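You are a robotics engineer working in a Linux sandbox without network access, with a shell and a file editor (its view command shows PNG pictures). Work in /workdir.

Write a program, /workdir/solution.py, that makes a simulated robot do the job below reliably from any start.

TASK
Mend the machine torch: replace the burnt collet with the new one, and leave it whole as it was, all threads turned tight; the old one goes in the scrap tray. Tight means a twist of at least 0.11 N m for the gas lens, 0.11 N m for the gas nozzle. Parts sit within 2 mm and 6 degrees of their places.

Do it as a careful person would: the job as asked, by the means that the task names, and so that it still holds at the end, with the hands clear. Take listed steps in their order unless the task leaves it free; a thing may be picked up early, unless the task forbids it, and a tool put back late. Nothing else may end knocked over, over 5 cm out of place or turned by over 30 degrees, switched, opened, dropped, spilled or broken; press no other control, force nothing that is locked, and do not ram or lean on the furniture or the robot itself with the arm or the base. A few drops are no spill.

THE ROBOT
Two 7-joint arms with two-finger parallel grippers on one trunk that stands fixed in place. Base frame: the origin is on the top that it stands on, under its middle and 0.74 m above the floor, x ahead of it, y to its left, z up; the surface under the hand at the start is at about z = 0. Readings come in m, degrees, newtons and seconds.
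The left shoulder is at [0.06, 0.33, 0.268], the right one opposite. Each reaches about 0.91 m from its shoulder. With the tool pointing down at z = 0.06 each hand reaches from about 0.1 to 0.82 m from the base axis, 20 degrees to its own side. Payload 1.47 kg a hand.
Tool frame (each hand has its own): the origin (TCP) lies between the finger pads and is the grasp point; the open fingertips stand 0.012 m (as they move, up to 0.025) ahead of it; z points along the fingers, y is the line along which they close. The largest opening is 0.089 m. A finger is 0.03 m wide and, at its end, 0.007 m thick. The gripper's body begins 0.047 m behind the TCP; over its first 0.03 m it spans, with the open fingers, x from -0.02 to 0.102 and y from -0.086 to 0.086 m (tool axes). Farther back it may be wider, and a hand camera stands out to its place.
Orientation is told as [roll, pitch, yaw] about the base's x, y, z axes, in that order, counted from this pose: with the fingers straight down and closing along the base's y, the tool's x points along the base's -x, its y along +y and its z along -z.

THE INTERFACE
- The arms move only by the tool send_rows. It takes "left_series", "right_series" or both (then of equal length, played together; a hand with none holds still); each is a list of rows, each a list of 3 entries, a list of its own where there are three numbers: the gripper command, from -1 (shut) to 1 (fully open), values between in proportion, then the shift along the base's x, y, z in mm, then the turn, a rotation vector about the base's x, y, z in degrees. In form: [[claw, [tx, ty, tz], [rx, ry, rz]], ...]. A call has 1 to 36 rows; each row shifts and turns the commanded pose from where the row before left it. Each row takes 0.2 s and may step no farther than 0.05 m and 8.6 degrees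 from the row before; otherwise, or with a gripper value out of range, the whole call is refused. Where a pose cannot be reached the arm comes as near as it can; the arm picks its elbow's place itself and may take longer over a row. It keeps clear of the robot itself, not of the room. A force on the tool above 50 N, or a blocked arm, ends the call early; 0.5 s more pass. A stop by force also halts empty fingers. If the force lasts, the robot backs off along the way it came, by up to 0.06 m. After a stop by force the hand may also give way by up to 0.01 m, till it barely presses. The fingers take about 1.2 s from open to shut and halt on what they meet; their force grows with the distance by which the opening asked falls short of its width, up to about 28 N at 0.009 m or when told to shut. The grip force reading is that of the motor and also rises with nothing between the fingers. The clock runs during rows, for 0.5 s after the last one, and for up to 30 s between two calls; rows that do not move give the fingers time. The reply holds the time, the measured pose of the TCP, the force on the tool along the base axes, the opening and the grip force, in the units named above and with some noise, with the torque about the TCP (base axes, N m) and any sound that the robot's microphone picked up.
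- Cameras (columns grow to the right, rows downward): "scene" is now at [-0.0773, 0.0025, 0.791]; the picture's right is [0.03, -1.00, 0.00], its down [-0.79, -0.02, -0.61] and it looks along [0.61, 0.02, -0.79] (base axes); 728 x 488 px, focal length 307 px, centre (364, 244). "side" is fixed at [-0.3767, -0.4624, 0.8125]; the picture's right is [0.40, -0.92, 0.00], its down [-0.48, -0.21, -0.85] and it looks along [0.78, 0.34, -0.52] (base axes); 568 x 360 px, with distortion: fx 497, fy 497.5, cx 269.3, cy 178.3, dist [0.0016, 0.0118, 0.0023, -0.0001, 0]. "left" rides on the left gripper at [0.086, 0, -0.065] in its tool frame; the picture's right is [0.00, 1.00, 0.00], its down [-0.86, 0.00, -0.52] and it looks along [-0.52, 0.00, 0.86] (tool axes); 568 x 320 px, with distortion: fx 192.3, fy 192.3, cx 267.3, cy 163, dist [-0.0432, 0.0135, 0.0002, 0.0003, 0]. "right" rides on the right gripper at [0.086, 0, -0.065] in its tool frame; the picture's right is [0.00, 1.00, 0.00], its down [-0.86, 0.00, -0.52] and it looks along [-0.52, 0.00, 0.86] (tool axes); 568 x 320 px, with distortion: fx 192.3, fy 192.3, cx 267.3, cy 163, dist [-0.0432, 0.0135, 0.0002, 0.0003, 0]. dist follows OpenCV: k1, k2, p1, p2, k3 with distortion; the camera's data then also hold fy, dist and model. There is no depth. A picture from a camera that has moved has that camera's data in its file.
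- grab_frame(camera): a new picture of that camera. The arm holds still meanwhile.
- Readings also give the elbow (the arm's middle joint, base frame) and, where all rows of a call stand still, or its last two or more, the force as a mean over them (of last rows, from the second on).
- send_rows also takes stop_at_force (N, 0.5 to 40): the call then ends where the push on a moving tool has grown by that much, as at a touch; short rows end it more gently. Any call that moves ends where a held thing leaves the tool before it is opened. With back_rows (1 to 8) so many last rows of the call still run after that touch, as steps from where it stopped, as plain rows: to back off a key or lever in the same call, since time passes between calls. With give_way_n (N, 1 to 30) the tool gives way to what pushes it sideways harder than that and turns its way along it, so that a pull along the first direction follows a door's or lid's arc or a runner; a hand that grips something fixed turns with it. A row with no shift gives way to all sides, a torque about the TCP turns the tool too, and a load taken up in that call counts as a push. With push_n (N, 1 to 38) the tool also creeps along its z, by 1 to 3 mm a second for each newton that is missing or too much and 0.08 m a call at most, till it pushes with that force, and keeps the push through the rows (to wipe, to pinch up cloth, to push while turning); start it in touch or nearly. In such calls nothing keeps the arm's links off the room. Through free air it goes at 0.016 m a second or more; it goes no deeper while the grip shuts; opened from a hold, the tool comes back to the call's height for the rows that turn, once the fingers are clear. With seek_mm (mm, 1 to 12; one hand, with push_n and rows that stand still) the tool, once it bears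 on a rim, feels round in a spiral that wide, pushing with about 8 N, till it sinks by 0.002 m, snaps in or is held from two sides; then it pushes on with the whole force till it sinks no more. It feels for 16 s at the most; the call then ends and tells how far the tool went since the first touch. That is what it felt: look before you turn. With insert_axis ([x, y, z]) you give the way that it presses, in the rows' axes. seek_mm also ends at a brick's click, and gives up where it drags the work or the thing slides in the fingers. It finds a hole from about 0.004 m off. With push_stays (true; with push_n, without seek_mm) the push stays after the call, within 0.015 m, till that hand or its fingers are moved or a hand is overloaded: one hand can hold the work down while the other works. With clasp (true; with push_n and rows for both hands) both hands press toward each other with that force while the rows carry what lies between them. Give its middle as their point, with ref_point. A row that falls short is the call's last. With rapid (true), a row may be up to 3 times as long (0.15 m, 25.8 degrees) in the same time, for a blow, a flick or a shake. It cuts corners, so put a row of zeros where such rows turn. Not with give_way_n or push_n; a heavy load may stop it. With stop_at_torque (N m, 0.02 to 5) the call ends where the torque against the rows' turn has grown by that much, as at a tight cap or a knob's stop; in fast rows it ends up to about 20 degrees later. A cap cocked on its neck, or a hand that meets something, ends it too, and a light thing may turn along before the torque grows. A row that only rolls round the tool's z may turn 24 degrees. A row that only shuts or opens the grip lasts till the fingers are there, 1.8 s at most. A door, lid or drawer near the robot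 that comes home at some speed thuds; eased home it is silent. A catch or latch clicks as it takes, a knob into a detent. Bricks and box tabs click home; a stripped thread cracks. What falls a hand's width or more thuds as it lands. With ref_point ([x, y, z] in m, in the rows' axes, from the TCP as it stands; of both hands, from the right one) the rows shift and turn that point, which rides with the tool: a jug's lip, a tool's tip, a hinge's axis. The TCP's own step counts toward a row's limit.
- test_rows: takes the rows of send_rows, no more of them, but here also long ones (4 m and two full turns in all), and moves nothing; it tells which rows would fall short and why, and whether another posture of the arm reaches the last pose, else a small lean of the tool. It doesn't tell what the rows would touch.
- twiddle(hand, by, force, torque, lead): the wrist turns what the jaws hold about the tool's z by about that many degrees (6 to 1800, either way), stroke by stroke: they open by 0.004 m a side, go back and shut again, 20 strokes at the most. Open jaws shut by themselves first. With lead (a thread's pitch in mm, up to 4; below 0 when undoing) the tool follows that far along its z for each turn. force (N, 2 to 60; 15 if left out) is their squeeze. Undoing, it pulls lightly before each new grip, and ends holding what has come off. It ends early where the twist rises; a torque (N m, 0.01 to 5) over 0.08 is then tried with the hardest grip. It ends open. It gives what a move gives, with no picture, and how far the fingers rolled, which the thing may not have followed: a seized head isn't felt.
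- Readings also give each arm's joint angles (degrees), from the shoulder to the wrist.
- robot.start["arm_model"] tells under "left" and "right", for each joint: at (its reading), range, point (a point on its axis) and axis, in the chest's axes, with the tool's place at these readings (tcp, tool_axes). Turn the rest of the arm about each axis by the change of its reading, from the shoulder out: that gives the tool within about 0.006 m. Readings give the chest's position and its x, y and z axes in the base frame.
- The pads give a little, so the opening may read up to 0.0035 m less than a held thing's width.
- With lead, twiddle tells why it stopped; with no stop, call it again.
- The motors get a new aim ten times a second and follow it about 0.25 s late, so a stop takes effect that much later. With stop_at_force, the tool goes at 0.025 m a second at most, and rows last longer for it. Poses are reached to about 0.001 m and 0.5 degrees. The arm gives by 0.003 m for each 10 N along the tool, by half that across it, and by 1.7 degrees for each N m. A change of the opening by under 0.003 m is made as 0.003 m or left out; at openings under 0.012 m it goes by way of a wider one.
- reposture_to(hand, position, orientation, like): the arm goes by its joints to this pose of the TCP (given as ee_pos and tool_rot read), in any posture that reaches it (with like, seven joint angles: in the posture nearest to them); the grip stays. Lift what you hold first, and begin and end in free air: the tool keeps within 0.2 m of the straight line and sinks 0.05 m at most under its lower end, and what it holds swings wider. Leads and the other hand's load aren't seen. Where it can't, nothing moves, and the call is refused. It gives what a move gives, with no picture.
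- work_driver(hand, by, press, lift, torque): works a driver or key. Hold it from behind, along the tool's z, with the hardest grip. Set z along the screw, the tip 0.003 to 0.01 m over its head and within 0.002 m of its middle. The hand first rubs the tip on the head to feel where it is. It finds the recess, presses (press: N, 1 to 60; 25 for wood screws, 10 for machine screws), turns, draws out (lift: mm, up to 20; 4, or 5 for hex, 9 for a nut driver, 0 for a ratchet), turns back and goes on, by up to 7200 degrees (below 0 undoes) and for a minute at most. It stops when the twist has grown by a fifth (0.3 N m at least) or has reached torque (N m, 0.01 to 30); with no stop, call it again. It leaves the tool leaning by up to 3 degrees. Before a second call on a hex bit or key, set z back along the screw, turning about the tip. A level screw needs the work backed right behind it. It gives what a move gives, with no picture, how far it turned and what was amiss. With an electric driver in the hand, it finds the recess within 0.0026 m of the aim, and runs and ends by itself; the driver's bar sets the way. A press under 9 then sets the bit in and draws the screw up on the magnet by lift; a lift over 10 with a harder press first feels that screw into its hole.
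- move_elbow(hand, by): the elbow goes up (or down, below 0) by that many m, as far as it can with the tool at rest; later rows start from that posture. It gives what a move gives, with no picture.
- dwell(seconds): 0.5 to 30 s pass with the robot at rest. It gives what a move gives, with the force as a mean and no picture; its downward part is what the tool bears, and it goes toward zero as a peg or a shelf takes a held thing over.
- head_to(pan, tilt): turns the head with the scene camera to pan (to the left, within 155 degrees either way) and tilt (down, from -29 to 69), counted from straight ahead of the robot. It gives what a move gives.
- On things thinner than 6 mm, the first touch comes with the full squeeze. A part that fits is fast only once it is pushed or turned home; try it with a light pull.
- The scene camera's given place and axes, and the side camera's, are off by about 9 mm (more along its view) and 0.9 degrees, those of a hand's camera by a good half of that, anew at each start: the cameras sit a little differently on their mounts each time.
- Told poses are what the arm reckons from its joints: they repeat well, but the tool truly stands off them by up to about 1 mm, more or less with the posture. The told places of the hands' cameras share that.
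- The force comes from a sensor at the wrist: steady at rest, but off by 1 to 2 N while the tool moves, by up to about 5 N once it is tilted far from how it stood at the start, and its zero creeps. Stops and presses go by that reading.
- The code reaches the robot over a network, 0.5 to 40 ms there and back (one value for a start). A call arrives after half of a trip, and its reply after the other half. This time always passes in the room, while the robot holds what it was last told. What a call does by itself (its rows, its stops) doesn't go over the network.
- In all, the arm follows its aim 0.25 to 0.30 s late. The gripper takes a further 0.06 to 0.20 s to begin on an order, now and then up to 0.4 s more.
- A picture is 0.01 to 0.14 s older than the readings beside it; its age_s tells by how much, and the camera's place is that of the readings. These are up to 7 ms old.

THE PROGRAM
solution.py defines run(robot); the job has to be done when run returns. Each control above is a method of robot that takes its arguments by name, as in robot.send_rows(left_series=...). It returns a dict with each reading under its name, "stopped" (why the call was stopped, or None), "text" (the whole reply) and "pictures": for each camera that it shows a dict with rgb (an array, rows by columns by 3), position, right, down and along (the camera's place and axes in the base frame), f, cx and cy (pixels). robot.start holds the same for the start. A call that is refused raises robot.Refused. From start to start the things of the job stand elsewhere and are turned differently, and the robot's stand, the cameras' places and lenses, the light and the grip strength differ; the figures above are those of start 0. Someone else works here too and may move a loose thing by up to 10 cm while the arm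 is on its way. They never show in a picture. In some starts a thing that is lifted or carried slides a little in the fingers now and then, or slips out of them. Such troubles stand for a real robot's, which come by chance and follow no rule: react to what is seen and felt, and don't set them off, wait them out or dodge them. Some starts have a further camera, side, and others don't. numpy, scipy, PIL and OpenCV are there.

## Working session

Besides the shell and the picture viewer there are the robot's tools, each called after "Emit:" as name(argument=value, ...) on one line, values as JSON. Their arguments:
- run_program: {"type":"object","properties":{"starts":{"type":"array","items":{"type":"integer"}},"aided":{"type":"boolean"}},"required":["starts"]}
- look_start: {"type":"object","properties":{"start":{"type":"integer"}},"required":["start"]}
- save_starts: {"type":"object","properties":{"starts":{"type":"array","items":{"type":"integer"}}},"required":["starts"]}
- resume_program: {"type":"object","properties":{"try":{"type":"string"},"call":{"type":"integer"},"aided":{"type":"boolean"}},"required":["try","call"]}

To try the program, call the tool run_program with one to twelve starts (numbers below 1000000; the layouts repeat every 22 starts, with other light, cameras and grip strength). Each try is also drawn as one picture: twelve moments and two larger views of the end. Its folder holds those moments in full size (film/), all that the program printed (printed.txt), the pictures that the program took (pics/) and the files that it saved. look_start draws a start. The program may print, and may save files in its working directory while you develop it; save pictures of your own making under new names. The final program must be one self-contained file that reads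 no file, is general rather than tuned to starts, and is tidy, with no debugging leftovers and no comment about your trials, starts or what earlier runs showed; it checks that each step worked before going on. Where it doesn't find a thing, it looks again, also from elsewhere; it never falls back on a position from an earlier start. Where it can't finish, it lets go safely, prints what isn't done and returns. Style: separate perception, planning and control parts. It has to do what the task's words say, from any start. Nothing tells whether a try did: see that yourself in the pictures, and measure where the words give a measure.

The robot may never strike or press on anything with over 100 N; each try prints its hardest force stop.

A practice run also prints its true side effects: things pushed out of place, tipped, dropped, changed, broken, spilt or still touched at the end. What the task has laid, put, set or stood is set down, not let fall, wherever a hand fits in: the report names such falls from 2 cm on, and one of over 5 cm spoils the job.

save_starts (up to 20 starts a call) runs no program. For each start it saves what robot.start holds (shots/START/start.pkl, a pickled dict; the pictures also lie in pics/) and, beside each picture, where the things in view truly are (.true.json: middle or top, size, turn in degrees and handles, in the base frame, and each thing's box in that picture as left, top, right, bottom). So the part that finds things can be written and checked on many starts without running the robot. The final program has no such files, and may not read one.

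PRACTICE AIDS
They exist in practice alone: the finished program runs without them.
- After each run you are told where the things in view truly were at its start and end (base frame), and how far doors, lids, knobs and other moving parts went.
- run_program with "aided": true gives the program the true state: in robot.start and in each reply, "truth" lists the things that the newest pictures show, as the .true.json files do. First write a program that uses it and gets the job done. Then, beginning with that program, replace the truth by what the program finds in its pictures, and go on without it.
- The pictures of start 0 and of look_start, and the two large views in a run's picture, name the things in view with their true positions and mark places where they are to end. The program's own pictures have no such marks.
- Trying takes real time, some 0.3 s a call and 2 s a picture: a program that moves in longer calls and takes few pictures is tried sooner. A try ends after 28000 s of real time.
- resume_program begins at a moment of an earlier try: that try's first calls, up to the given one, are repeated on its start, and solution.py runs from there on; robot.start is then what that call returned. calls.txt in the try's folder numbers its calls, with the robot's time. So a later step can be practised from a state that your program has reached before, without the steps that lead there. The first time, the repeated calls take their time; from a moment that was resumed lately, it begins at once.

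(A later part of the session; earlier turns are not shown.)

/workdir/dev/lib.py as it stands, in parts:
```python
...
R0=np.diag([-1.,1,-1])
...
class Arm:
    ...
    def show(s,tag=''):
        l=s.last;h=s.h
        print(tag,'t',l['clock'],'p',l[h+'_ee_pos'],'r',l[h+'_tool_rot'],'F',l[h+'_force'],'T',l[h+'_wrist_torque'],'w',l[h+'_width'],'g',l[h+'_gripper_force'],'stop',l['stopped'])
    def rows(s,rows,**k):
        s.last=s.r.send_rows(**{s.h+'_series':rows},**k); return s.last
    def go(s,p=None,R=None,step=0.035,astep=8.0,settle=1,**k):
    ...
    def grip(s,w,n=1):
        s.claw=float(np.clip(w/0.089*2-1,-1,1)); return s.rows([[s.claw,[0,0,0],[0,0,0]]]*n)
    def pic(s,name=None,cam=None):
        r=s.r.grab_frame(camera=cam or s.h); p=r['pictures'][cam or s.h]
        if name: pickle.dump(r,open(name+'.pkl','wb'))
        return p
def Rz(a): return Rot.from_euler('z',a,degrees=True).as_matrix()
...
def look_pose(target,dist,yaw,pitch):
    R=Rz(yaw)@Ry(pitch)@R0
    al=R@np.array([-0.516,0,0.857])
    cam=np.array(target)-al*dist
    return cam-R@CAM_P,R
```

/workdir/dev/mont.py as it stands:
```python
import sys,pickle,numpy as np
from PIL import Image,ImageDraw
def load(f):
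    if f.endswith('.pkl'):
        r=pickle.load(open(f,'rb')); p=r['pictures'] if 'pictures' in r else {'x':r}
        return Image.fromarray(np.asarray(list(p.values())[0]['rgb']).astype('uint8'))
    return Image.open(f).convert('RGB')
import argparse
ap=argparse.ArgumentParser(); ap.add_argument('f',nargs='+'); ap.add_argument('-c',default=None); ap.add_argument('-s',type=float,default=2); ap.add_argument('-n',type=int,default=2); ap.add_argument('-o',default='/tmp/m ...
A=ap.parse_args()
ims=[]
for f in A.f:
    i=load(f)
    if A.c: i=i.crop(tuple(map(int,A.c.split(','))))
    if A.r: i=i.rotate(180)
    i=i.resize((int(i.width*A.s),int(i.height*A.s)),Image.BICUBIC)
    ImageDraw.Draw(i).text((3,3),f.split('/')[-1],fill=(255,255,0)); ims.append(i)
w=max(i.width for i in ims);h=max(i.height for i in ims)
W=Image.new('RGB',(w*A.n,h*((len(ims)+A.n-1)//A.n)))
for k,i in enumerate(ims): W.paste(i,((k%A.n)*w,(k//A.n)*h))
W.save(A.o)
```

View /tmp/m.png

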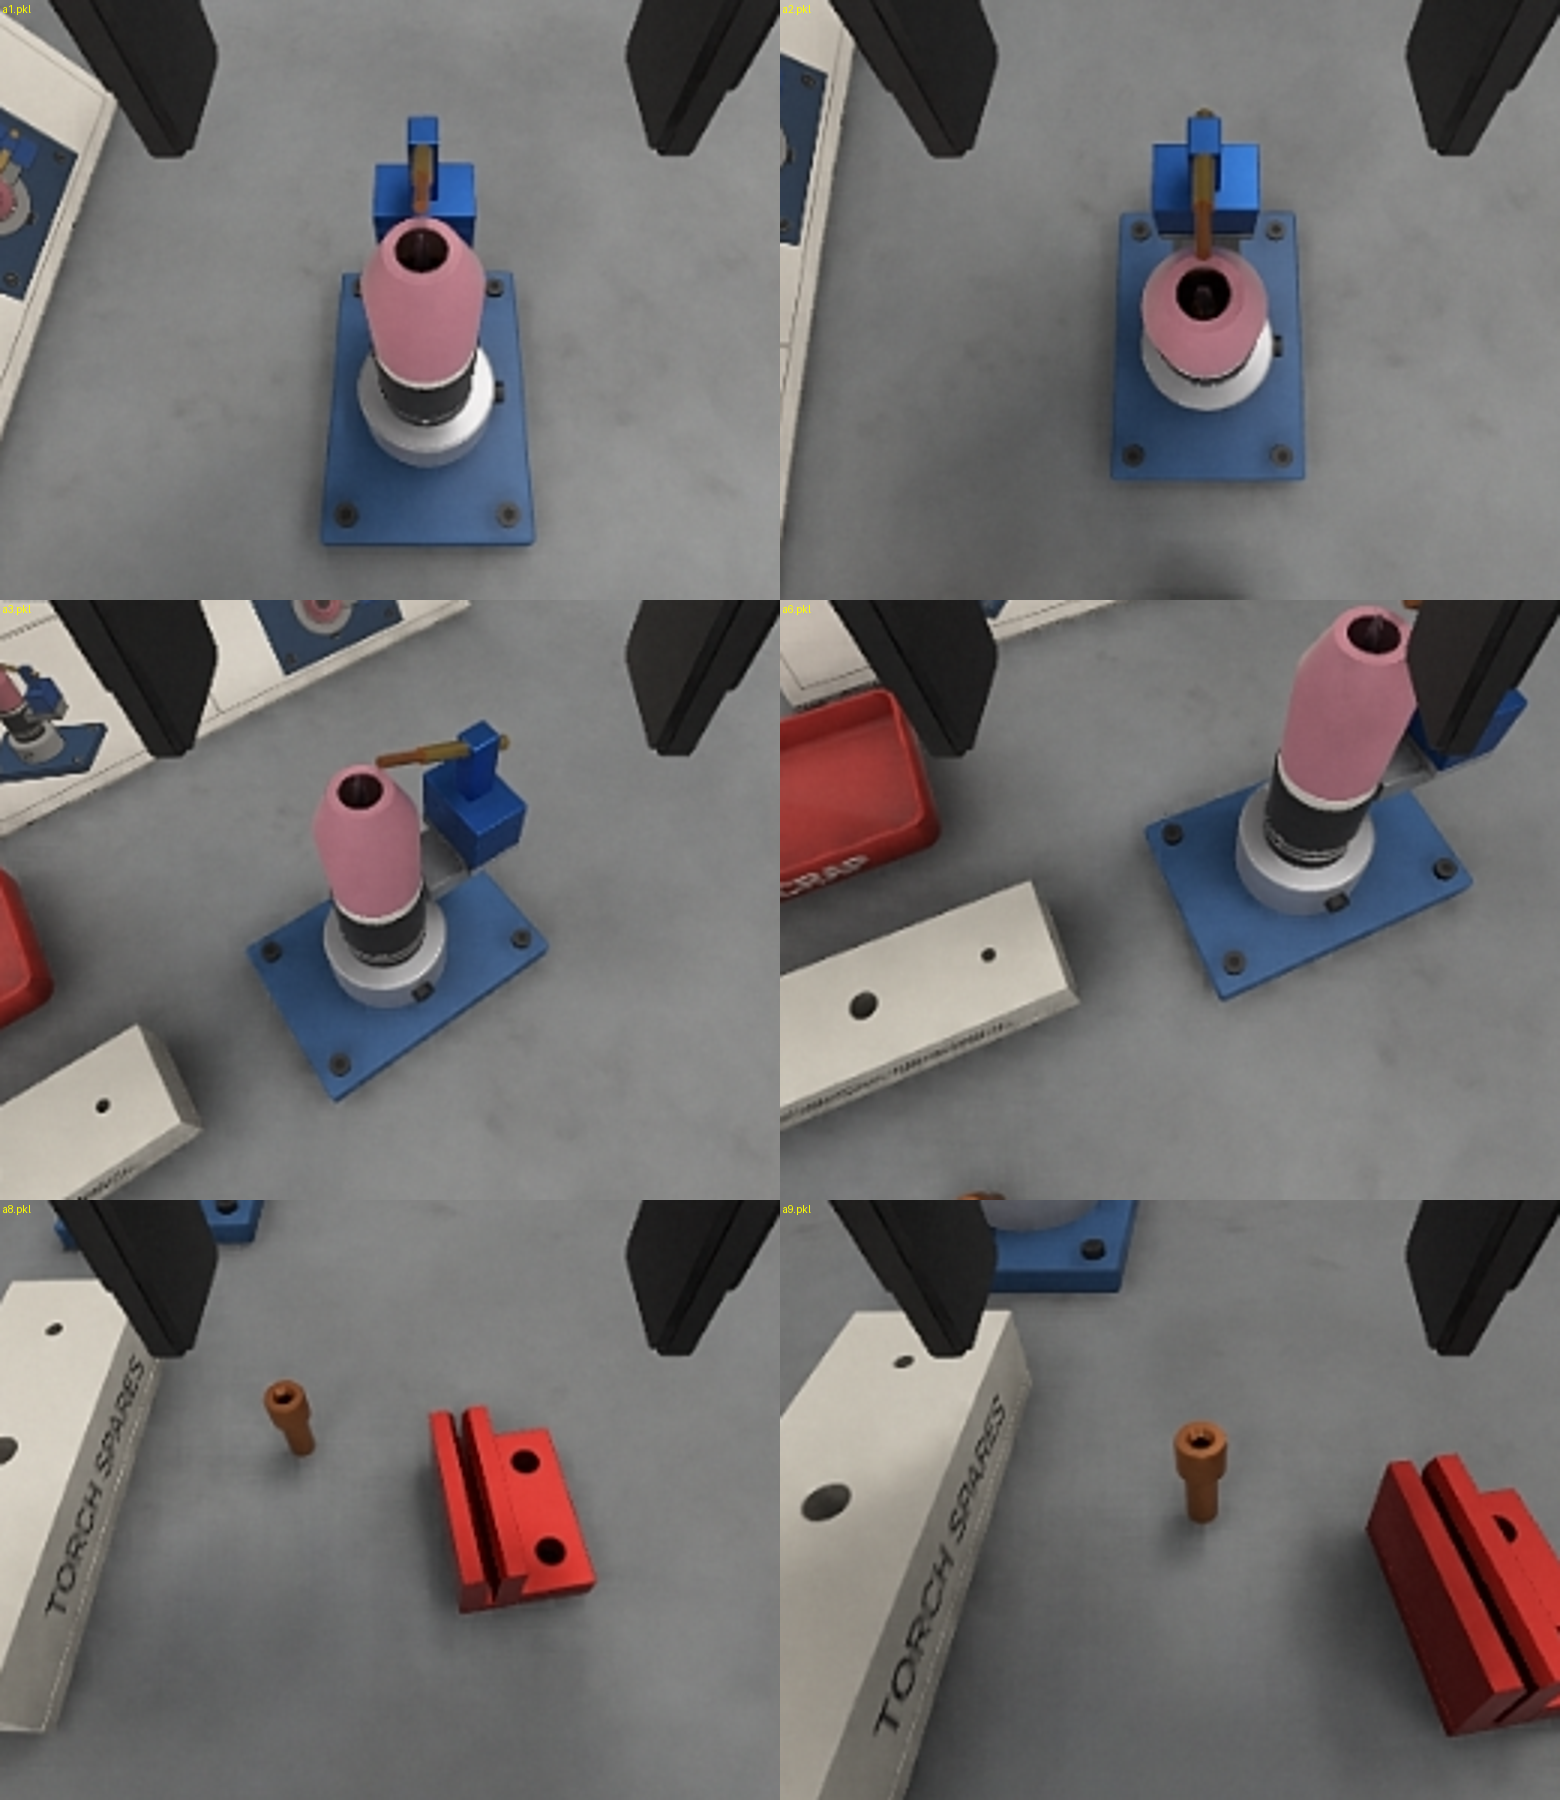

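```bash
cd /workdir; cat > dev/kin.py <<'E'
class Kin:
    def __init__(s,start,hand):
        m=start['arm_model'][hand]
        s.q0=np.radians(m['at']); s.lim=np.radians(m['range'])
        s.pt=np.array(m['point'])+np.array(start['chest position']); s.ax=np.array(m['axis']); s.ax/=np.linalg.norm(s.ax,axis=1)[:,None]
        s.tcp=np.array(m['tcp'])+np.array(start['chest position']); s.R=Rot.from_matrix(np.array(m['tool_axes']).T).as_matrix()
    def fk(s,q):
        R=np.eye(3); t=np.zeros(3); P=[];A=[]
        for i in range(7):
            P.append(R@s.pt[i]+t); A.append(R@s.ax[i])
            Ri=Rot.from_rotvec(s.ax[i]*(q[i]-s.q0[i])).as_matrix()
            t=t+R@(s.pt[i]-Ri@s.pt[i]); R=R@Ri
        return R@s.tcp+t,R@s.R,np.array(P),np.array(A)
E
cat > dev/e3.py <<'E'
def run(robot):
    a=Arm(robot,'right'); b=Arm(robot,'left')
    b.go([0.3,0.15,0.35]); a.last=b.last
    a.go([0.55,-0.2,0.28],Rz(-90)@R0); a.show(); print(a.last['right_joint angles'])
    a.go([0.6,-0.075,0.25],Rz(-170)@R0); a.show(); print(a.last['right_joint angles'])
    a.go([0.6,-0.075,0.25],Rz(-180)@R0); a.show(); print(a.last['text'])
    for k in range(3):
        a.rows([[1,[0,0,0],[0,0,0]]]); a.show('still')
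    for k in range(6):
        a.rows([[1,[0.2,0,0],[0,0,0]]]); a.show('x+.2')
    for k in range(6):
        a.rows([[1,[0,-0.2,0],[0,0,0]]]); a.show('y-.2')
    for k in range(4):
        a.go([0.6,-0.075,0.25],Rz(-180)@R0); a.show('corr')
    a.pic('b0')
    p,R=look_pose((0.62,-0.075,0.11),0.2,-10,-50)
    b.last=a.last
    print(robot.test_rows(left_series=[[1,list((p-b.p)*1000),list(Rot.from_matrix(R@b.R.T).as_rotvec(degrees=True))]]))
    a.go([0.6,-0.075,0.21]); a.pic('b1')
    a.go([0.6,-0.075,0.21],Rz(-90)@R0); a.show(); a.pic('b2')
    a.go([0.6,-0.075,0.21],Rz(-10)@R0); a.show(); a.pic('b3')
    a.go([0.6,-0.075,0.21],Rz(-130)@R0); a.show(); a.pic('b4')
    a.go([0.6,-0.075,0.21],Rz(-270)@R0); a.show(); a.pic('b5')
    a.go([0.62,-0.075,0.17],Rz(-270)@R0); a.show(); a.pic('b6')
    a.go([0.62,-0.075,0.2],Rz(-180)@R0); a.show(); a.pic('b7')
    a.go([0.62,-0.075,0.2],Rz(-270)@R0); a.show()
    p,R=look_pose((0.62,-0.075,0.11),0.15,-270,-40); a.go(p,R); a.show(); a.pic('b8')
    a.go([0.62,-0.075,0.2],Rz(-270)@R0); a.show()
    a.go([0.62,-0.075,0.2],Rz(-180)@R0); a.show()
    for w in (0.06,0.04,0.02,0.01,0.0):
        a.grip(w); a.show('grip %g'%w); a.pic('g%d'%(w*1000))
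    a.grip(0.089)
E
cat dev/lib.py dev/kin.py dev/e3.py > solution.py
```

```text
(no output)
```

Emit:
run_program(starts=[0], aided=true)

```text
start 0: the program ran to its end; ended at 63 s after 55 calls; force stops 0; side effects: none; picture: runs/005_start0/film.png
truly, at the start (base frame, m): insulator ring middle [0.6, -0.075, 0.088], turned 0.0 degrees; new collet middle [0.429, -0.155, 0.016], turned -41.0 degrees; wire guide middle [0.634, -0.075, 0.12], turned 0.0 degrees; gas nozzle middle [0.6, -0.075, 0.118], turned 0.0 degrees; scrap top [0.39, 0.05, 0.004], turned 0.0 degrees; slotted block middle [0.4, -0.225, 0.014], turned 9.0 degrees; scrap tray middle [0.39, 0.05, 0.013], turned 0.0 degrees; leaflet middle [0.598, 0.224, 0.133], turned 1.0 degrees; spares holder middle [0.41, -0.07, 0.015], turned 0.0 degrees
truly, at the end (base frame, m): insulator ring middle [0.6, -0.075, 0.088], turned 0.0 degrees; new collet middle [0.429, -0.155, 0.016], turned -41.0 degrees; wire guide middle [0.634, -0.075, 0.12], turned 0.0 degrees; gas nozzle middle [0.6, -0.075, 0.118], turned 0.0 degrees; scrap top [0.39, 0.05, 0.004], turned 0.0 degrees; spares holder middle [0.41, -0.07, 0.015], turned 0.0 degrees; leaflet middle [0.598, 0.224, 0.133], turned 1.0 degrees; slotted block middle [0.4, -0.225, 0.014], turned 9.0 degrees; scrap tray middle [0.39, 0.05, 0.013], turned 0.0 degrees
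]}, {'name': 'scrap', 'top': [0.39, 0.05, 0.004], 'size': [0.114, 0.084], 'yaw': 0.0}, {'name': 'spares holder', 'centre': [0.41, -0.07, 0.015], 'size': [0.15, 0.05, 0.03], 'yaw': 0.0, 'tilt': 0, 'foot_top_z': [0.0, 0.03]}, {'name': 'leaflet', 'centre': [0.598, 0.224, 0.133], 'size': [0.42, 0.193, 0.265], 'yaw': 1.0, 'tilt': 0, 'foot_top_z': [0.0, 0.265]}, {'name': 'scrap tray', 'centre': [0.39, 0.05, 0.013], 'size': [0.12, 0.09, 0.025], 'yaw': 0.0, 'tilt': 0, 'foot_top_z': [0.0, 0.025]}, {'name': 'slotted block', 'centre': [0.4, -0.225, 0.014], 'size': [0.056, 0.041, 0.028], 'yaw': 9.0, 'tilt': 0, 'foot_top_z': [0.0, 0.028]}], 'pictures': {}}
 t 28.5 p [0.6001, -0.0756, 0.2104] r [-0.1, 0.0, -90.0] F [0.2, 0.0, -0.4] T [0.0, 0.03, -0.01] w 0.0887 g 0.1 stop None
 t 31.5 p [0.5997, -0.0751, 0.21] r [-0.1, 0.1, -10.0] F [0.5, 0.1, 0.0] T [-0.02, 0.09, 0.0] w 0.0887 g 0.1 stop None
 t 35.5 p [0.5999, -0.0743, 0.2099] r [0.0, 0.2, -130.1] F [0.2, 0.0, 0.2] T [0.0, 0.03, 0.0] w 0.0887 g 0.0 stop None
 t 39.9 p [0.6002, -0.0751, 0.2102] r [0.2, 0.1, 89.9] F [0.1, -0.1, -0.1] T [0.01, 0.03, 0.0] w 0.0887 g 0.0 stop None
 t 41.1 p [0.6202, -0.0746, 0.1699] r [0.2, 0.0, 90.0] F [0.2, -0.1, -0.2] T [0.02, 0.03, -0.01] w 0.0887 g 0.0 stop None
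 t 44.3 p [0.6193, -0.0744, 0.2] r [0.0, -0.1, -179.7] F [0.4, 0.0, -0.1] T [0.0, 0.07, 0.0] w 0.0887 g 0.0 stop None
 t 47.5 p [0.6206, -0.0755, 0.1999] r [-0.3, 0.0, 89.8] F [0.1, -0.1, -0.1] T [0.01, 0.03, 0.0] w 0.0887 g 0.0 stop None
 t 49.5 p [0.6207, -0.1094, 0.1651] r [0.3, -39.8, 90.1] F [0.0, 0.0, -0.2] T [0.0, 0.02, 0.03] w 0.0887 g 0.2 stop None
 t 51.3 p [0.6196, -0.0744, 0.2001] r [-0.2, 0.0, 90.1] F [0.2, 0.1, -0.1] T [-0.01, 0.04, -0.01] w 0.0887 g 0.0 stop None
 t 54.4 p [0.6201, -0.076, 0.1993] r [-0.1, -0.1, 179.9] F [0.1, -0.1, -0.3] T [0.02, 0.02, 0.0] w 0.0887 g 0.0 stop None
grip 0.06 t 55.8 p [0.6201, -0.076, 0.1993] r [-0.1, -0.1, 179.9] F [0.0, 0.0, 0.0] T [0.0, 0.02, 0.0] w 0.0601 g 0.0 stop None
grip 0.04 t 57.0 p [0.6201, -0.076, 0.1993] r [-0.1, -0.1, 179.9] F [0.2, 0.1, -0.2] T [-0.01, 0.04, 0.0] w 0.04 g 0.1 stop None
grip 0.02 t 58.4 p [0.6201, -0.076, 0.1993] r [-0.1, -0.1, 179.9] F [0.1, 0.3, -0.3] T [-0.04, 0.02, 0.0] w 0.0201 g 0.0 stop None
grip 0.01 t 59.6 p [0.6201, -0.076, 0.1992] r [-0.1, -0.1, 179.9] F [0.0, 0.0, -0.3] T [0.0, 0.01, 0.0] w 0.0099 g 0.0 stop None
grip 0 t 60.8 p [0.6201, -0.076, 0.1992] r [-0.1, -0.1, 179.9] F [-0.1, 0.0, -0.2] T [0.0, 0.0, 0.0] w 0.0 g 22.4 stop None
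```

```bash
cd /workdir/runs/005_start0; cut -c1-700 printed.txt | head -50; python3 ../../dev/mont.py b1.pkl b2.pkl b6.pkl b8.pkl g20.pkl g0.pkl -c 150,50,410,280 -s 3 -n 2 -r 0
```

```text
 t 4.8 p [0.5505, -0.2002, 0.2796] r [0.0, 0.2, -90.1] F [0.5, 0.1, 0.0] T [-0.02, 0.07, 0.01] w 0.0887 g 0.0 stop None
[70.4, 10.8, -60.5, 101.5, 9.9, 73.4, -82.4]
 t 7.5 p [0.5988, -0.0751, 0.2499] r [0.2, -0.3, -169.8] F [0.0, -0.2, -0.3] T [0.04, 0.0, 0.0] w 0.0887 g 0.0 stop None
[66.3, 38.4, -60.8, 78.7, 33.0, 82.1, -3.7]
 t 8.7 p [0.6003, -0.0752, 0.2497] r [0.0, 0.0, 179.7] F [-0.3, -0.2, -0.1] T [0.02, -0.04, 0.0] w 0.0887 g 0.0 stop None
clock: 8.7
left_ee_pos: [0.3002, 0.15, 0.3494]
left_tool_rot: [-0.1, 0.1, 0.2]
left_force: [0.2, -0.1, 0.1]
left_wrist_torque: [0.02, 0.03, 0.0]
left_width: 0.0887
left_gripper_force: 0.0
left_joint angles: [38.6, -34.5, -1.3, 127.9, -0.6, 86.6, -142.2]
left_elbow: [-0.035, 0.407, 0.5389]
right_ee_pos: [0.6003, -0.0752, 0.2497]
right_tool_rot: [0.0, 0.0, 179.7]
right_force: [-0.3, -0.2, -0.1]
right_wrist_torque: [0.02, -0.04, 0.0]
right_width: 0.0887
right_gripper_force: 0.0
right_joint angles: [66.8, 39.0, -62.1, 78.7, 34.2, 82.1, 6.0]
right_elbow: [0.1832, -0.161, 0.4803]
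right joints allow a turn about the tool's z of: [180.0, -190.0]
chest position: [0.0, -0.0, 0.268]
chest axes: [[1.0, 0.0, 0.0], [0.0, 1.0, 0.0], [0.0, 0.0, 1.0]]
head pan, tilt: [1.8, 52.3]
still t 9.4 p [0.6002, -0.075, 0.2498] r [0.0, 0.0, 179.8] F [-0.2, -0.2, -0.2] T [0.03, -0.02, 0.0] w 0.0887 g 0.0 stop None
still t 10.2 p [0.6002, -0.075, 0.2497] r [0.0, 0.0, 179.8] F [-0.3, -0.2, 0.1] T [0.02, -0.04, 0.0] w 0.0887 g 0.1 stop None
still t 11.0 p [0.6002, -0.075, 0.2497] r [0.0, 0.0, 179.8] F [-0.3, 0.0, 0.0] T [0.0, -0.04, 0.0] w 0.0887 g 0.0 stop None
x+.2 t 11.7 p [0.6002, -0.075, 0.2497] r [0.0, 0.0, 179.8] F [-0.2, 0.0, 0.4] T [0.0, -0.03, 0.0] w 0.0887 g 0.1 stop None
x+.2 t 12.5 p [0.6006, -0.0747, 0.2496] r [0.0, -0.1, 179.8] F [-0.2, 0.2, -0.3] T [-0.03, -0.03, 0.0] w 0.0887 g 0.1 stop None
x+.2 t 13.3 p [0.6006, -0.075, 0.2499] r [-0.1, -0.1, 179.8] F [0.0, -0.2, -0.3] T [0.02, 0.0, 0.0] w 0.0887 g 0.0 stop None
x+.2 t 14.0 p [0.6006, -0.075, 0.2498] r [0.0, -0.1, 179.8] F [0.1, -0.1, 0.0] T [0.0, 0.02, 0.0] w 0.0887 g 0.1 stop None
x+.2 t 14.8 p [0.6018, -0.0747, 0.2498] r [0.0, -0.1, 179.8] F [0.1, -0.4, 0.1] T [0.06, 0.02, 0.0] w 0.0887 g 0.1 stop None
x+.2 t 15.6 p [0.6017, -0.0748, 0.2499] r [0.0, -0.1, 179.8] F [0.1, -0.2, 0.1] T [0.03, 0.02, 0.01] w 0.0887 g 0.0 stop None
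y-.2 t 16.3 p [0.6017, -0.0748, 0.2499] r [0.0, -0.1, 179.8] F [-0.2, -0.2, 0.0] T [0.04, -0.03, 0.01] w 0.0887 g 0.1 stop None
y-.2 t 17.1 p [0.6017, -0.0748, 0.2499] r [0.0, -0.1, 179.8] F [-0.3, -0.4, -0.2] T [0.06, -0.04, 0.0] w 0.0887 g 0.1 stop None
y-.2 t 17.9 p [0.6014, -0.0762, 0.2497] r [0.0, -0.1, 179.8] F [0.1, 0.1, -0.1] T [-0.02, 0.02, 0.0] w 0.0887 g 0.1 stop None
y-.2 t 18.6 p [0.6014, -0.0761, 0.2499] r [-0.1, 0.0, 179.8] F [0.0, 0.0, -0.1] T [0.0, 0.01, 0.0] w 0.0887 g 0.1 stop None
y-.2 t 19.4 p [0.6014, -0.0761, 0.2498] r [0.0, -0.1, 179.8] F [0.2, 0.2, -0.1] T [-0.03, 0.03, 0.0] w 0.0887 g 0.1 stop None
y-.2 t 20.1 p [0.6014, -0.0761, 0.2499] r [0.0, -0.1, 179.8] F [0.3, 0.1, -0.1] T [-0.01, 0.05, 0.0] w 0.0887 g 0.1 stop None
corr t 21.1 p [0.6004, -0.0747, 0.2496] r [-0.1, 0.0, 179.9] F [0.1, 0.1, -0.1] T [-0.01, 0.02, -0.01] w 0.0887 g 0.1 stop None
corr t 22.1 p [0.6002, -0.0758, 0.2508] r [-0.2, 0.0, 179.9] F [0.3, -0.1, 0.0] T [0.02, 0.05, 0.0] w 0.0887 g 0.1 stop None
corr t 23.1 p [0.5996, -0.0753, 0.2497] r [0.1, 0.0, -179.9] F [0.0, 0.0, 0.3] T [0.0, 0.01, 0.0] w 0.0887 g 0.0 stop None
corr t 24.0 p [0.5999, -0.0746, 0.2495] r [0.1, 0.0, -179.9] F [0.1, -0.1, -0.3] T [0.01, 0.03, 0.0] w 0.0887 g 0.0 stop None
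{'stopped': None, 'text': 'every row is in reach', 'every row is in reach': '', 'truth': [{'name': 'insulator ring', 'centre': [0.6, -0.075, 0.088], 'size': [0.036, 0.036, 0.006], 'yaw': 0.0, 'tilt': 0, 'foot_top_z': [0.085, 0.091]}, {'name': 'new collet', 'centre': [0.429, -0.155, 0.016], 'size': [0.013, 0.013, 0.031], 'yaw': -41.0, 'tilt': 0, 'foot_top_z': [0.0, 0.031]}, {'name': 'wire guide', 'centre': [0.634, -0.075, 0.12], 'size': [0.053, 0.036, 0.07], 'yaw': 0.0, 'tilt': 0, 'foot_top_z': [0.085, 0.155]}, {'name': 'gas lens', 'centre': [0.6, -0.075, 0.112], 'size': [0.022, 0.022, 0.026], 'yaw': 0.0, 'tilt': 0, 'foot_top_z': [0.099, 0.125]}, {'name': 'gas nozzle', 'centre': [0.6, -0.075,
 t 28.5 p [0.6001, -0.0756, 0.2104] r [-0.1, 0.0, -90.0] F [0.2, 0.0, -0.4] T [0.0, 0.03, -0.01] w 0.0887 g 0.1 stop None
 t 31.5 p [0.5997, -0.0751, 0.21] r [-0.1, 0.1, -10.0] F [0.5, 0.1, 0.0] T [-0.02, 0.09, 0.0] w 0.0887 g 0.1 stop None
 t 35.5 p [0.5999, -0.0743, 0.2099] r [0.0, 0.2, -130.1] F [0.2, 0.0, 0.2] T [0.0, 0.03, 0.0] w 0.0887 g 0.0 stop None
 t 39.9 p [0.6002, -0.0751, 0.2102] r [0.2, 0.1, 89.9] F [0.1, -0.1, -0.1] T [0.01, 0.03, 0.0] w 0.0887 g 0.0 stop None
```

View /tmp/m.png

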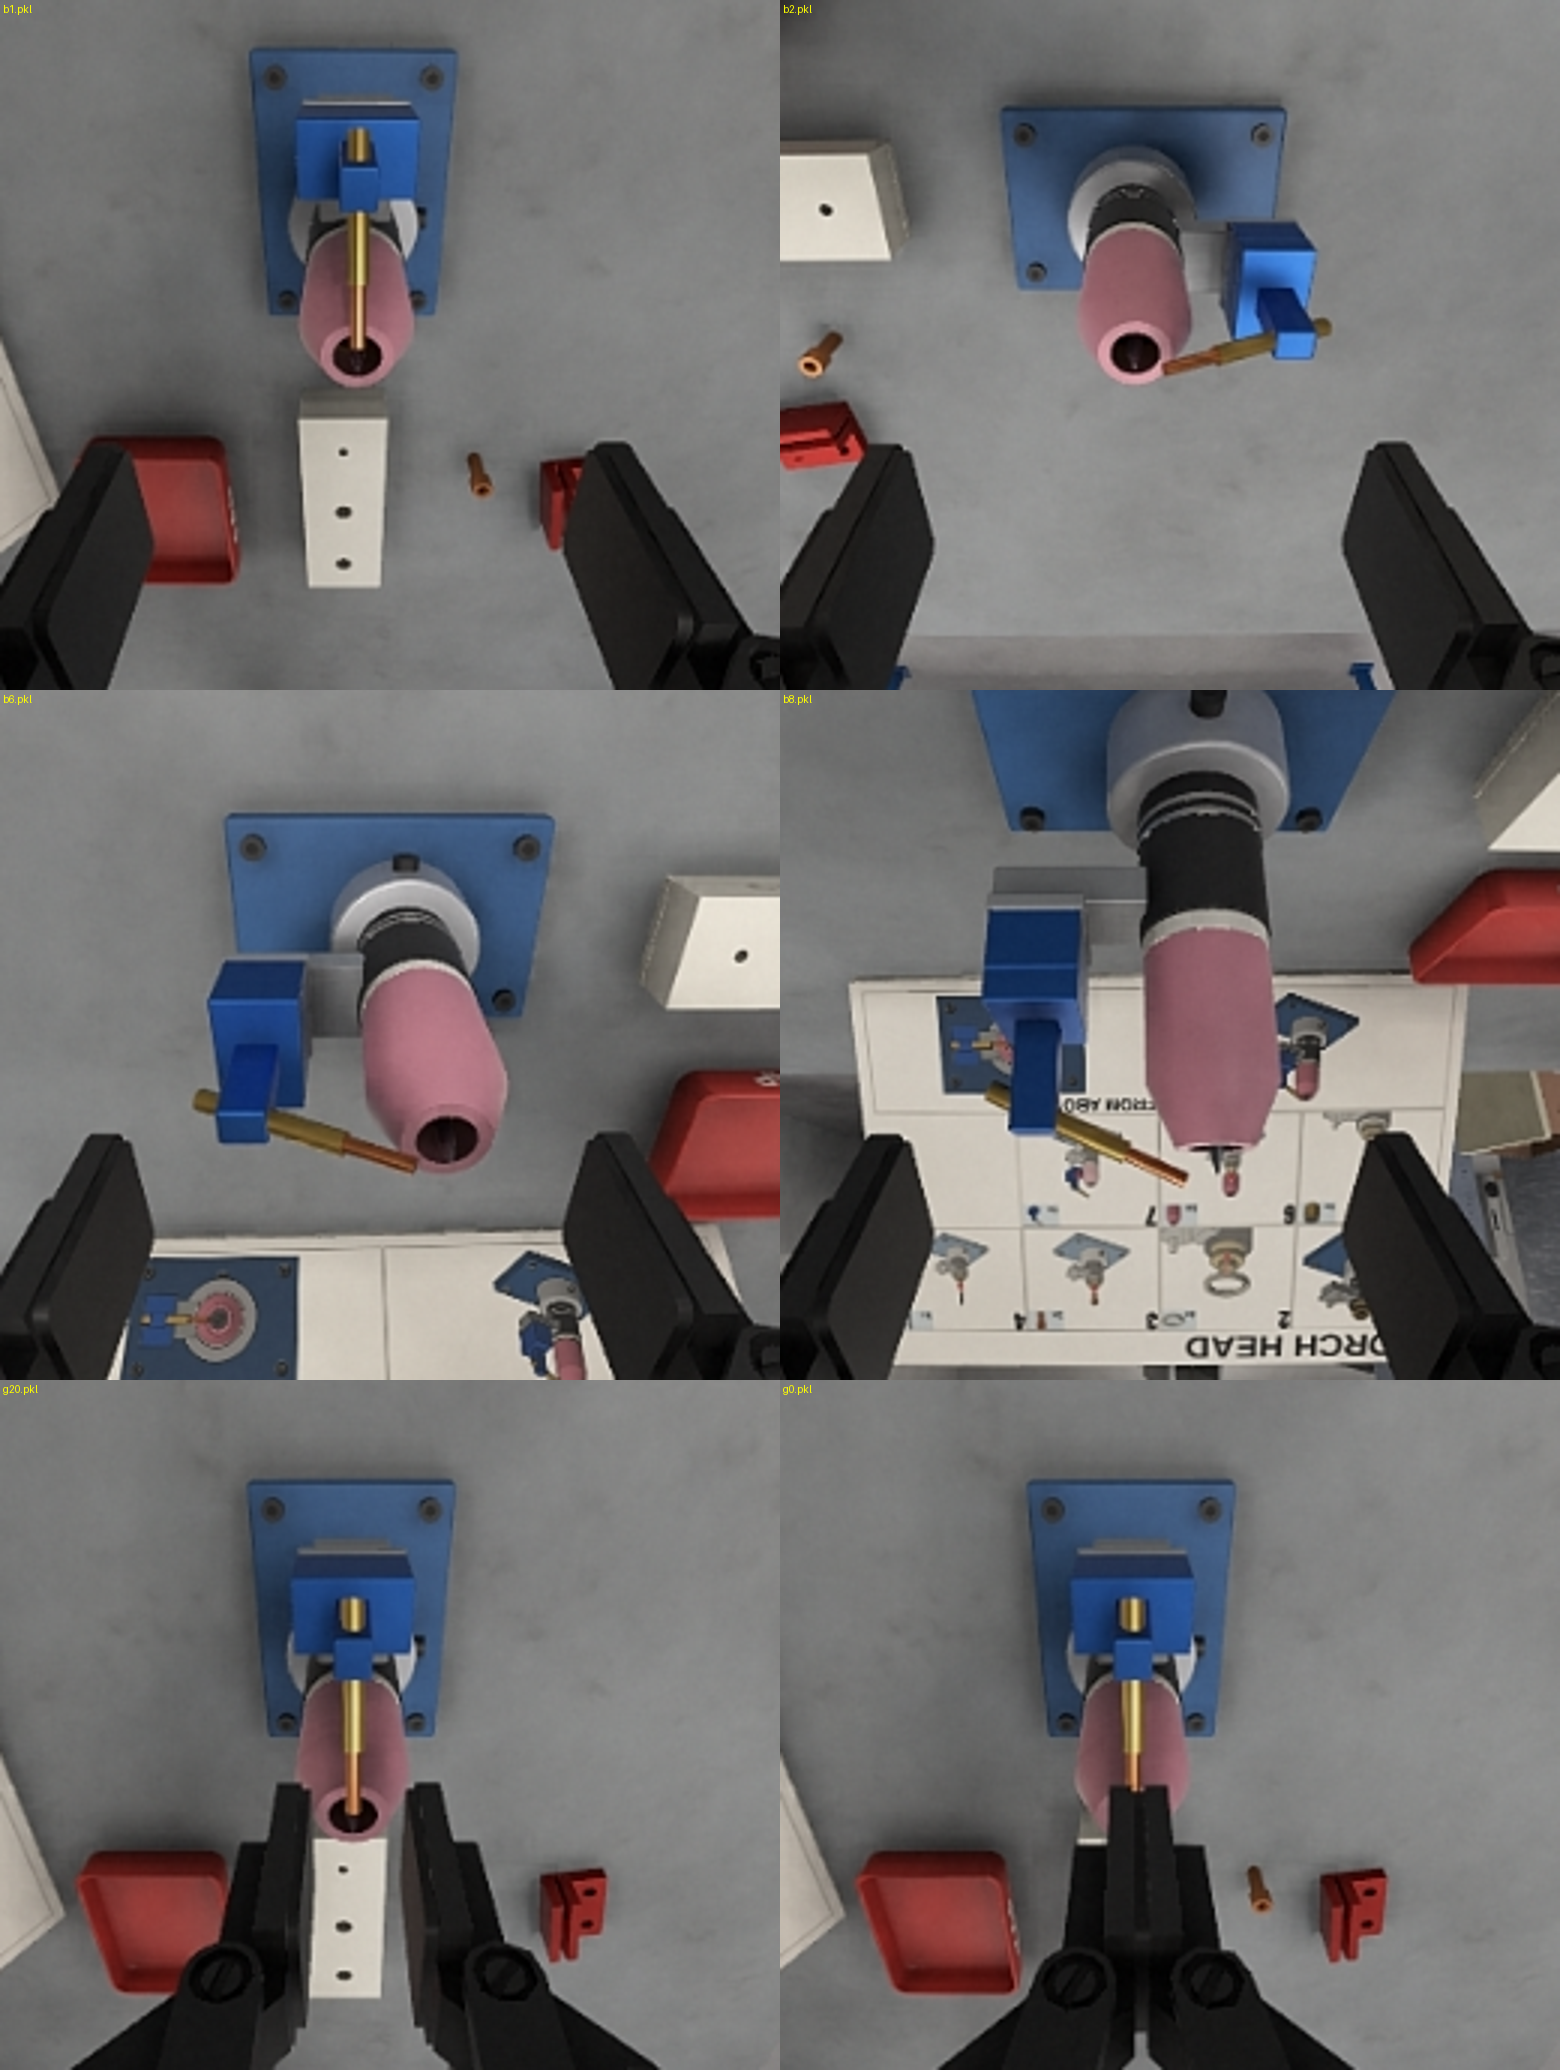

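```bash
cd /workdir; cat > dev/lib.py <<'E'
import numpy as np, pickle
from scipy.spatial.transform import Rotation as Rot
R0=np.diag([-1.,1,-1])
def rpy2R(r): return Rot.from_euler('xyz',r,degrees=True).as_matrix()@R0
def R2rpy(R): return Rot.from_matrix(R@R0.T).as_euler('xyz',degrees=True)
CAM_P=np.array([0.086,0,-0.065])
class Arm:
    def __init__(s,robot,hand,claw=None):
        s.r=robot; s.h=hand; s.last=robot.start; s.claw=min(1,s.last[hand+'_width']/0.0887*2-1) if claw is None else claw
        s.sync()
    def sync(s): s.cp=s.p; s.cR=s.R
    @property
    def p(s): return np.array(s.last[s.h+'_ee_pos'])
    @property
    def R(s): return rpy2R(s.last[s.h+'_tool_rot'])
    @property
    def F(s): return np.array(s.last[s.h+'_force'])
    @property
    def T(s): return np.array(s.last[s.h+'_wrist_torque'])
    def extra(s):
        return ' | '.join(l for l in s.last['text'].split('\n') if not l.startswith(('clock','left_','right_','chest','head','left joints','right joints')))
    def show(s,tag=''):
        l=s.last;h=s.h
        print(tag,'t',l['clock'],'p',l[h+'_ee_pos'],'r',l[h+'_tool_rot'],'F',l[h+'_force'],'T',l[h+'_wrist_torque'],'w',l[h+'_width'],'g',l[h+'_gripper_force'],s.extra())
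    def rows(s,rows,**k):
        s.last=s.r.send_rows(**{s.h+'_series':rows},**k)
        for r in rows:
            s.cp=s.cp+np.array(r[1])/1000; s.cR=Rot.from_rotvec(r[2],degrees=True).as_matrix()@s.cR
        if s.last['stopped'] or 'push_n' in k or 'give_way_n' in k: s.sync()
        return s.last
    def go(s,p=None,R=None,step=0.035,astep=8.0,settle=1,**k):
        p=s.cp if p is None else np.array(p,float); R=s.cR if R is None else R
        d=p-s.cp; rv=Rot.from_matrix(R@s.cR.T).as_rotvec(degrees=True)
        n=max(1,int(np.ceil(max(np.linalg.norm(d)/step,np.linalg.norm(rv)/astep))))
        rows=[[s.claw,list(d/n*1000),list(rv/n)]]*n+[[s.claw,[0,0,0],[0,0,0]]]*settle
        while rows:
            s.rows(rows[:36],**k); rows=rows[36:]
            if s.last['stopped']: break
        return s.last
    def by(s,x=0,y=0,z=0,yaw=0,**k): return s.go(s.cp+np.array([x,y,z])/1000,Rz(yaw)@s.cR,**k)
    def still(s,n=3,**k): return s.rows([[s.claw,[0,0,0],[0,0,0]]]*n,**k)
    def grip(s,w,n=1):
        s.claw=float(np.clip(w/0.0887*2-1,-1,1)); return s.rows([[s.claw,[0,0,0],[0,0,0]]]*n)
    def pic(s,name=None,cam=None):
        r=s.r.grab_frame(camera=cam or s.h); p=r['pictures'][cam or s.h]; s.truth=r.get('truth')
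        if name: pickle.dump(r,open(name+'.pkl','wb'))
        return p
    def tell(s,*names):
        for t in s.truth or []:
            if any(n in t['name'] for n in names) and 'centre' in t: print('    *',t['name'],t['centre'],t['size'],'yaw',t['yaw'],'tilt',t['tilt'],t['foot_top_z'])
    def twiddle(s,**k):
        s.last=s.r.twiddle(hand=s.h,**k); s.sync(); s.show('twiddle %s'%k)
def Rz(a): return Rot.from_euler('z',a,degrees=True).as_matrix()
def Ry(a): return Rot.from_euler('y',a,degrees=True).as_matrix()
def Rx(a): return Rot.from_euler('x',a,degrees=True).as_matrix()
def Y(a): return Rz(a)@R0
def look_pose(target,dist,yaw,pitch):
    R=Rz(yaw)@Ry(pitch)@R0
    al=R@np.array([-0.516,0,0.857])
    cam=np.array(target)-al*dist
    return cam-R@CAM_P,R
E
cat > dev/e4.py <<'E'
def run(robot):
    a=Arm(robot,'right'); b=Arm(robot,'left')
    b.go([0.3,0.15,0.35])
    a.go([0.55,-0.2,0.28],Y(-90)); a.go([0.645,-0.075,0.2],Y(-179.9))
    p,R=look_pose((0.61,-0.075,0.11),0.22,-20,-40)
    print(p)
    a.grip(0.055)
    a.go([0.645,-0.075,0.118],Y(180),step=0.015); a.show('at'); a.pic('c0')
    a.grip(0.0); a.still(); a.show('grip'); a.pic('c1')
    for k in range(8):
        a.by(z=2,settle=3); a.show('lift')
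    a.by(z=30); a.show(); a.pic('c2'); a.tell('guide')
    a.go([0.63,-0.22,0.164]); a.go([0.63,-0.22,0.04]); a.pic('c3'); a.tell('guide')
    a.by(z=-15,stop_at_force=3); a.show('down')
    a.grip(0.055); a.by(z=60); a.pic('c4'); a.tell('guide')
    a.go([0.63,-0.22,0.2]); a.go([0.63,-0.075,0.17]); a.pic('c5')
    a.go([0.6,-0.075,0.19]);a.go([0.6,-0.075,0.128],step=0.015); a.pic('c6')
    a.grip(0.0); a.still(); a.show('grip'); a.pic('c7'); a.tell('nozzle')
    for k in range(6):
        a.by(yaw=3,settle=3); a.show('turn')
    for k in range(4):
        a.by(yaw=30,settle=3); a.show('turn')
    a.pic('c8'); a.tell('nozzle')
E
cat dev/lib.py dev/kin.py dev/e4.py > solution.py
```

```text
(no output)
```

Emit:
run_program(starts=[0], aided=true)

```text
start 0: the program ran to its end; ended at 58 s after 46 calls; force stops 0; side effects: wj nozzle is still touched; picture: runs/006_start0/film.png
truly, at the start (base frame, m): insulator ring middle [0.6, -0.075, 0.088], turned 0.0 degrees; new collet middle [0.429, -0.155, 0.016], turned -41.0 degrees; wire guide middle [0.634, -0.075, 0.12], turned 0.0 degrees; gas nozzle middle [0.6, -0.075, 0.118], turned 0.0 degrees; scrap top [0.39, 0.05, 0.004], turned 0.0 degrees; slotted block middle [0.4, -0.225, 0.014], turned 9.0 degrees; scrap tray middle [0.39, 0.05, 0.013], turned 0.0 degrees; leaflet middle [0.598, 0.224, 0.133], turned 1.0 degrees; spares holder middle [0.41, -0.07, 0.015], turned 0.0 degrees
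truly, at the end (base frame, m): insulator ring middle [0.6, -0.075, 0.088], turned 0.0 degrees; new collet middle [0.429, -0.155, 0.016], turned -41.0 degrees; pointed tungsten electrode middle [0.6, -0.075, 0.118], turned 0.0 degrees; wire guide middle [0.619, -0.221, 0.035], turned 0.0 degrees; gas nozzle middle [0.6, -0.075, 0.119], turned 138.0 degrees; scrap top [0.39, 0.05, 0.004], turned 0.0 degrees; spares holder middle [0.41, -0.07, 0.015], turned 0.0 degrees; scrap tray middle [0.39, 0.05, 0.013], turned 0.0 degrees; slotted block middle [0.4, -0.225, 0.014], turned 9.0 degrees; leaflet middle [0.598, 0.224, 0.133], turned 1.0 degrees
 
lift t 22.0 p [0.6444, -0.0754, 0.1297] r [0.0, 0.0, -179.9] F [0.3, 0.1, -1.0] T [-0.02, 0.03, -0.01] w 0.036 g 28.3 
lift t 23.4 p [0.6446, -0.0753, 0.1312] r [0.0, 0.0, -179.9] F [0.0, -0.1, -0.7] T [0.01, 0.01, -0.01] w 0.036 g 28.2 
lift t 24.8 p [0.6447, -0.0754, 0.1329] r [0.0, 0.0, -179.9] F [0.1, -0.1, -0.6] T [0.01, 0.01, -0.01] w 0.036 g 27.9 
 t 25.7 p [0.6453, -0.0755, 0.1632] r [0.0, 0.0, -179.9] F [-0.1, -0.1, -0.5] T [0.02, -0.01, 0.0] w 0.036 g 27.7 
    * wire guide [0.634, -0.076, 0.166] [0.053, 0.036, 0.07] yaw 0.0 tilt 0 [0.131, 0.201]
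    * wire guide [0.619, -0.22, 0.041] [0.053, 0.036, 0.07] yaw 0.0 tilt 0 [0.006, 0.076]
down t 30.4 p [0.6304, -0.2209, 0.0325] r [0.0, 0.0, -179.9] F [0.2, -0.5, 0.3] T [0.03, 0.03, -0.01] w 0.036 g 28.0 stopped in row 2 (right hand): the force on the tool changed by as much as was asked; the commanded pose now lies on the row's line, as far along as the tool got
    * wire guide [0.619, -0.221, 0.035] [0.053, 0.036, 0.07] yaw 0.0 tilt 0 [0.0, 0.07]
grip t 41.6 p [0.5994, -0.075, 0.1278] r [0.0, 0.0, -179.9] F [-0.3, -0.4, 0.7] T [0.16, 0.14, 0.0] w 0.036 g 27.5 
    * gas nozzle [0.6, -0.075, 0.118] [0.036, 0.036, 0.054] yaw 0.0 tilt 0 [0.091, 0.145]
turn t 43.0 p [0.5994, -0.075, 0.1278] r [0.0, 0.0, -177.0] F [-0.5, -0.1, 0.4] T [0.1, -0.02, -0.03] w 0.036 g 27.2 
turn t 44.4 p [0.5994, -0.0751, 0.1279] r [0.0, 0.0, -173.9] F [0.1, 0.5, 0.1] T [-0.22, -0.19, 0.09] w 0.036 g 28.3 
turn t 45.7 p [0.5994, -0.0751, 0.1279] r [0.0, 0.0, -171.0] F [0.5, 0.5, 0.0] T [-0.28, -0.2, 0.03] w 0.036 g 28.2 
turn t 47.1 p [0.5994, -0.0751, 0.1279] r [0.0, 0.0, -168.0] F [0.8, -0.1, 0.0] T [0.12, 0.1, -0.03] w 0.036 g 27.8 
turn t 48.5 p [0.5994, -0.0751, 0.1279] r [0.0, 0.0, -165.1] F [0.3, -0.5, 0.3] T [-0.02, 0.12, -0.02] w 0.036 g 28.7 
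turn t 49.8 p [0.5994, -0.0752, 0.1279] r [0.0, 0.0, -161.8] F [-0.1, 0.0, -0.2] T [-0.27, -0.22, 0.02] w 0.036 g 27.7 
turn t 51.8 p [0.5995, -0.0754, 0.128] r [0.0, 0.0, -131.9] F [0.3, 0.0, 0.8] T [0.04, 0.3, 0.01] w 0.036 g 27.9 
turn t 53.7 p [0.5998, -0.0754, 0.1281] r [0.0, -0.2, -101.8] F [0.1, -2.3, -0.2] T [0.02, -0.42, -0.02] w 0.036 g 27.6 
turn t 55.7 p [0.6, -0.0754, 0.1282] r [-0.1, -0.2, -71.9] F [2.0, -2.8, -0.2] T [0.06, -0.13, 0.01] w 0.036 g 27.5 
turn t 57.7 p [0.6002, -0.0753, 0.1285] r [-0.1, 0.0, -41.8] F [0.0, -1.7, -0.2] T [0.27, -0.4, -0.01] w 0.036 g 28.2 
    * gas nozzle [0.6, -0.075, 0.119] [0.036, 0.036, 0.054] yaw 138.0 tilt 0 [0.092, 0.146]
```

```bash
cd /workdir; head -9 runs/006_start0/printed.txt | cut -c1-200; cat > dev/e5.py <<'E'
def run(robot):
    a=Arm(robot,'right',claw=-1)
    a.show()
    a.twiddle(by=-360,lead=-2.0); a.pic(); a.tell('nozzle')
    a.twiddle(by=-360,lead=-2.0); a.pic(); a.tell('nozzle')
    a.twiddle(by=-360,lead=-2.0); a.pic('d0'); a.tell('nozzle')
    print(a.last['text'])
E
cat dev/lib.py dev/kin.py dev/e5.py > solution.py
```

```text
[ 0.51556886 -0.04062987  0.18694762]
at t 11.2 p [0.6449, -0.0752, 0.1175] r [0.0, 0.0, -179.9] F [-0.1, -0.1, -0.3] T [0.01, -0.01, 0.01] w 0.0549 g 0.1 
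grip t 13.8 p [0.6449, -0.0752, 0.1176] r [0.0, 0.0, -179.9] F [-0.2, -0.2, 0.0] T [0.01, -0.01, 0.0] w 0.036 g 27.4 
lift t 15.2 p [0.6448, -0.0752, 0.1195] r [0.0, 0.0, -179.9] F [0.0, -0.5, -0.6] T [0.08, 0.0, 0.01] w 0.036 g 27.7 
lift t 16.6 p [0.6448, -0.0751, 0.121] r [0.0, 0.0, -179.9] F [0.2, -0.1, -0.8] T [0.02, 0.04, 0.0] w 0.036 g 27.6 
lift t 17.9 p [0.6449, -0.075, 0.1226] r [0.0, 0.0, -179.9] F [-0.4, 0.0, -1.2] T [0.0, -0.06, -0.01] w 0.036 g 27.8 
lift t 19.3 p [0.6446, -0.0754, 0.1251] r [0.0, 0.0, -179.9] F [0.3, -0.1, -0.8] T [0.01, 0.03, 0.0] w 0.036 g 27.4 
lift t 20.6 p [0.6448, -0.0752, 0.1267] r [0.0, 0.0, -179.9] F [0.5, 0.3, -0.8] T [-0.04, 0.05, 0.0] w 0.036 g 28.0 
lift t 22.0 p [0.6444, -0.0754, 0.1297] r [0.0, 0.0, -179.9] F [0.3, 0.1, -1.0] T [-0.02, 0.03, -0.01] w 0.036 g 28.3 
```

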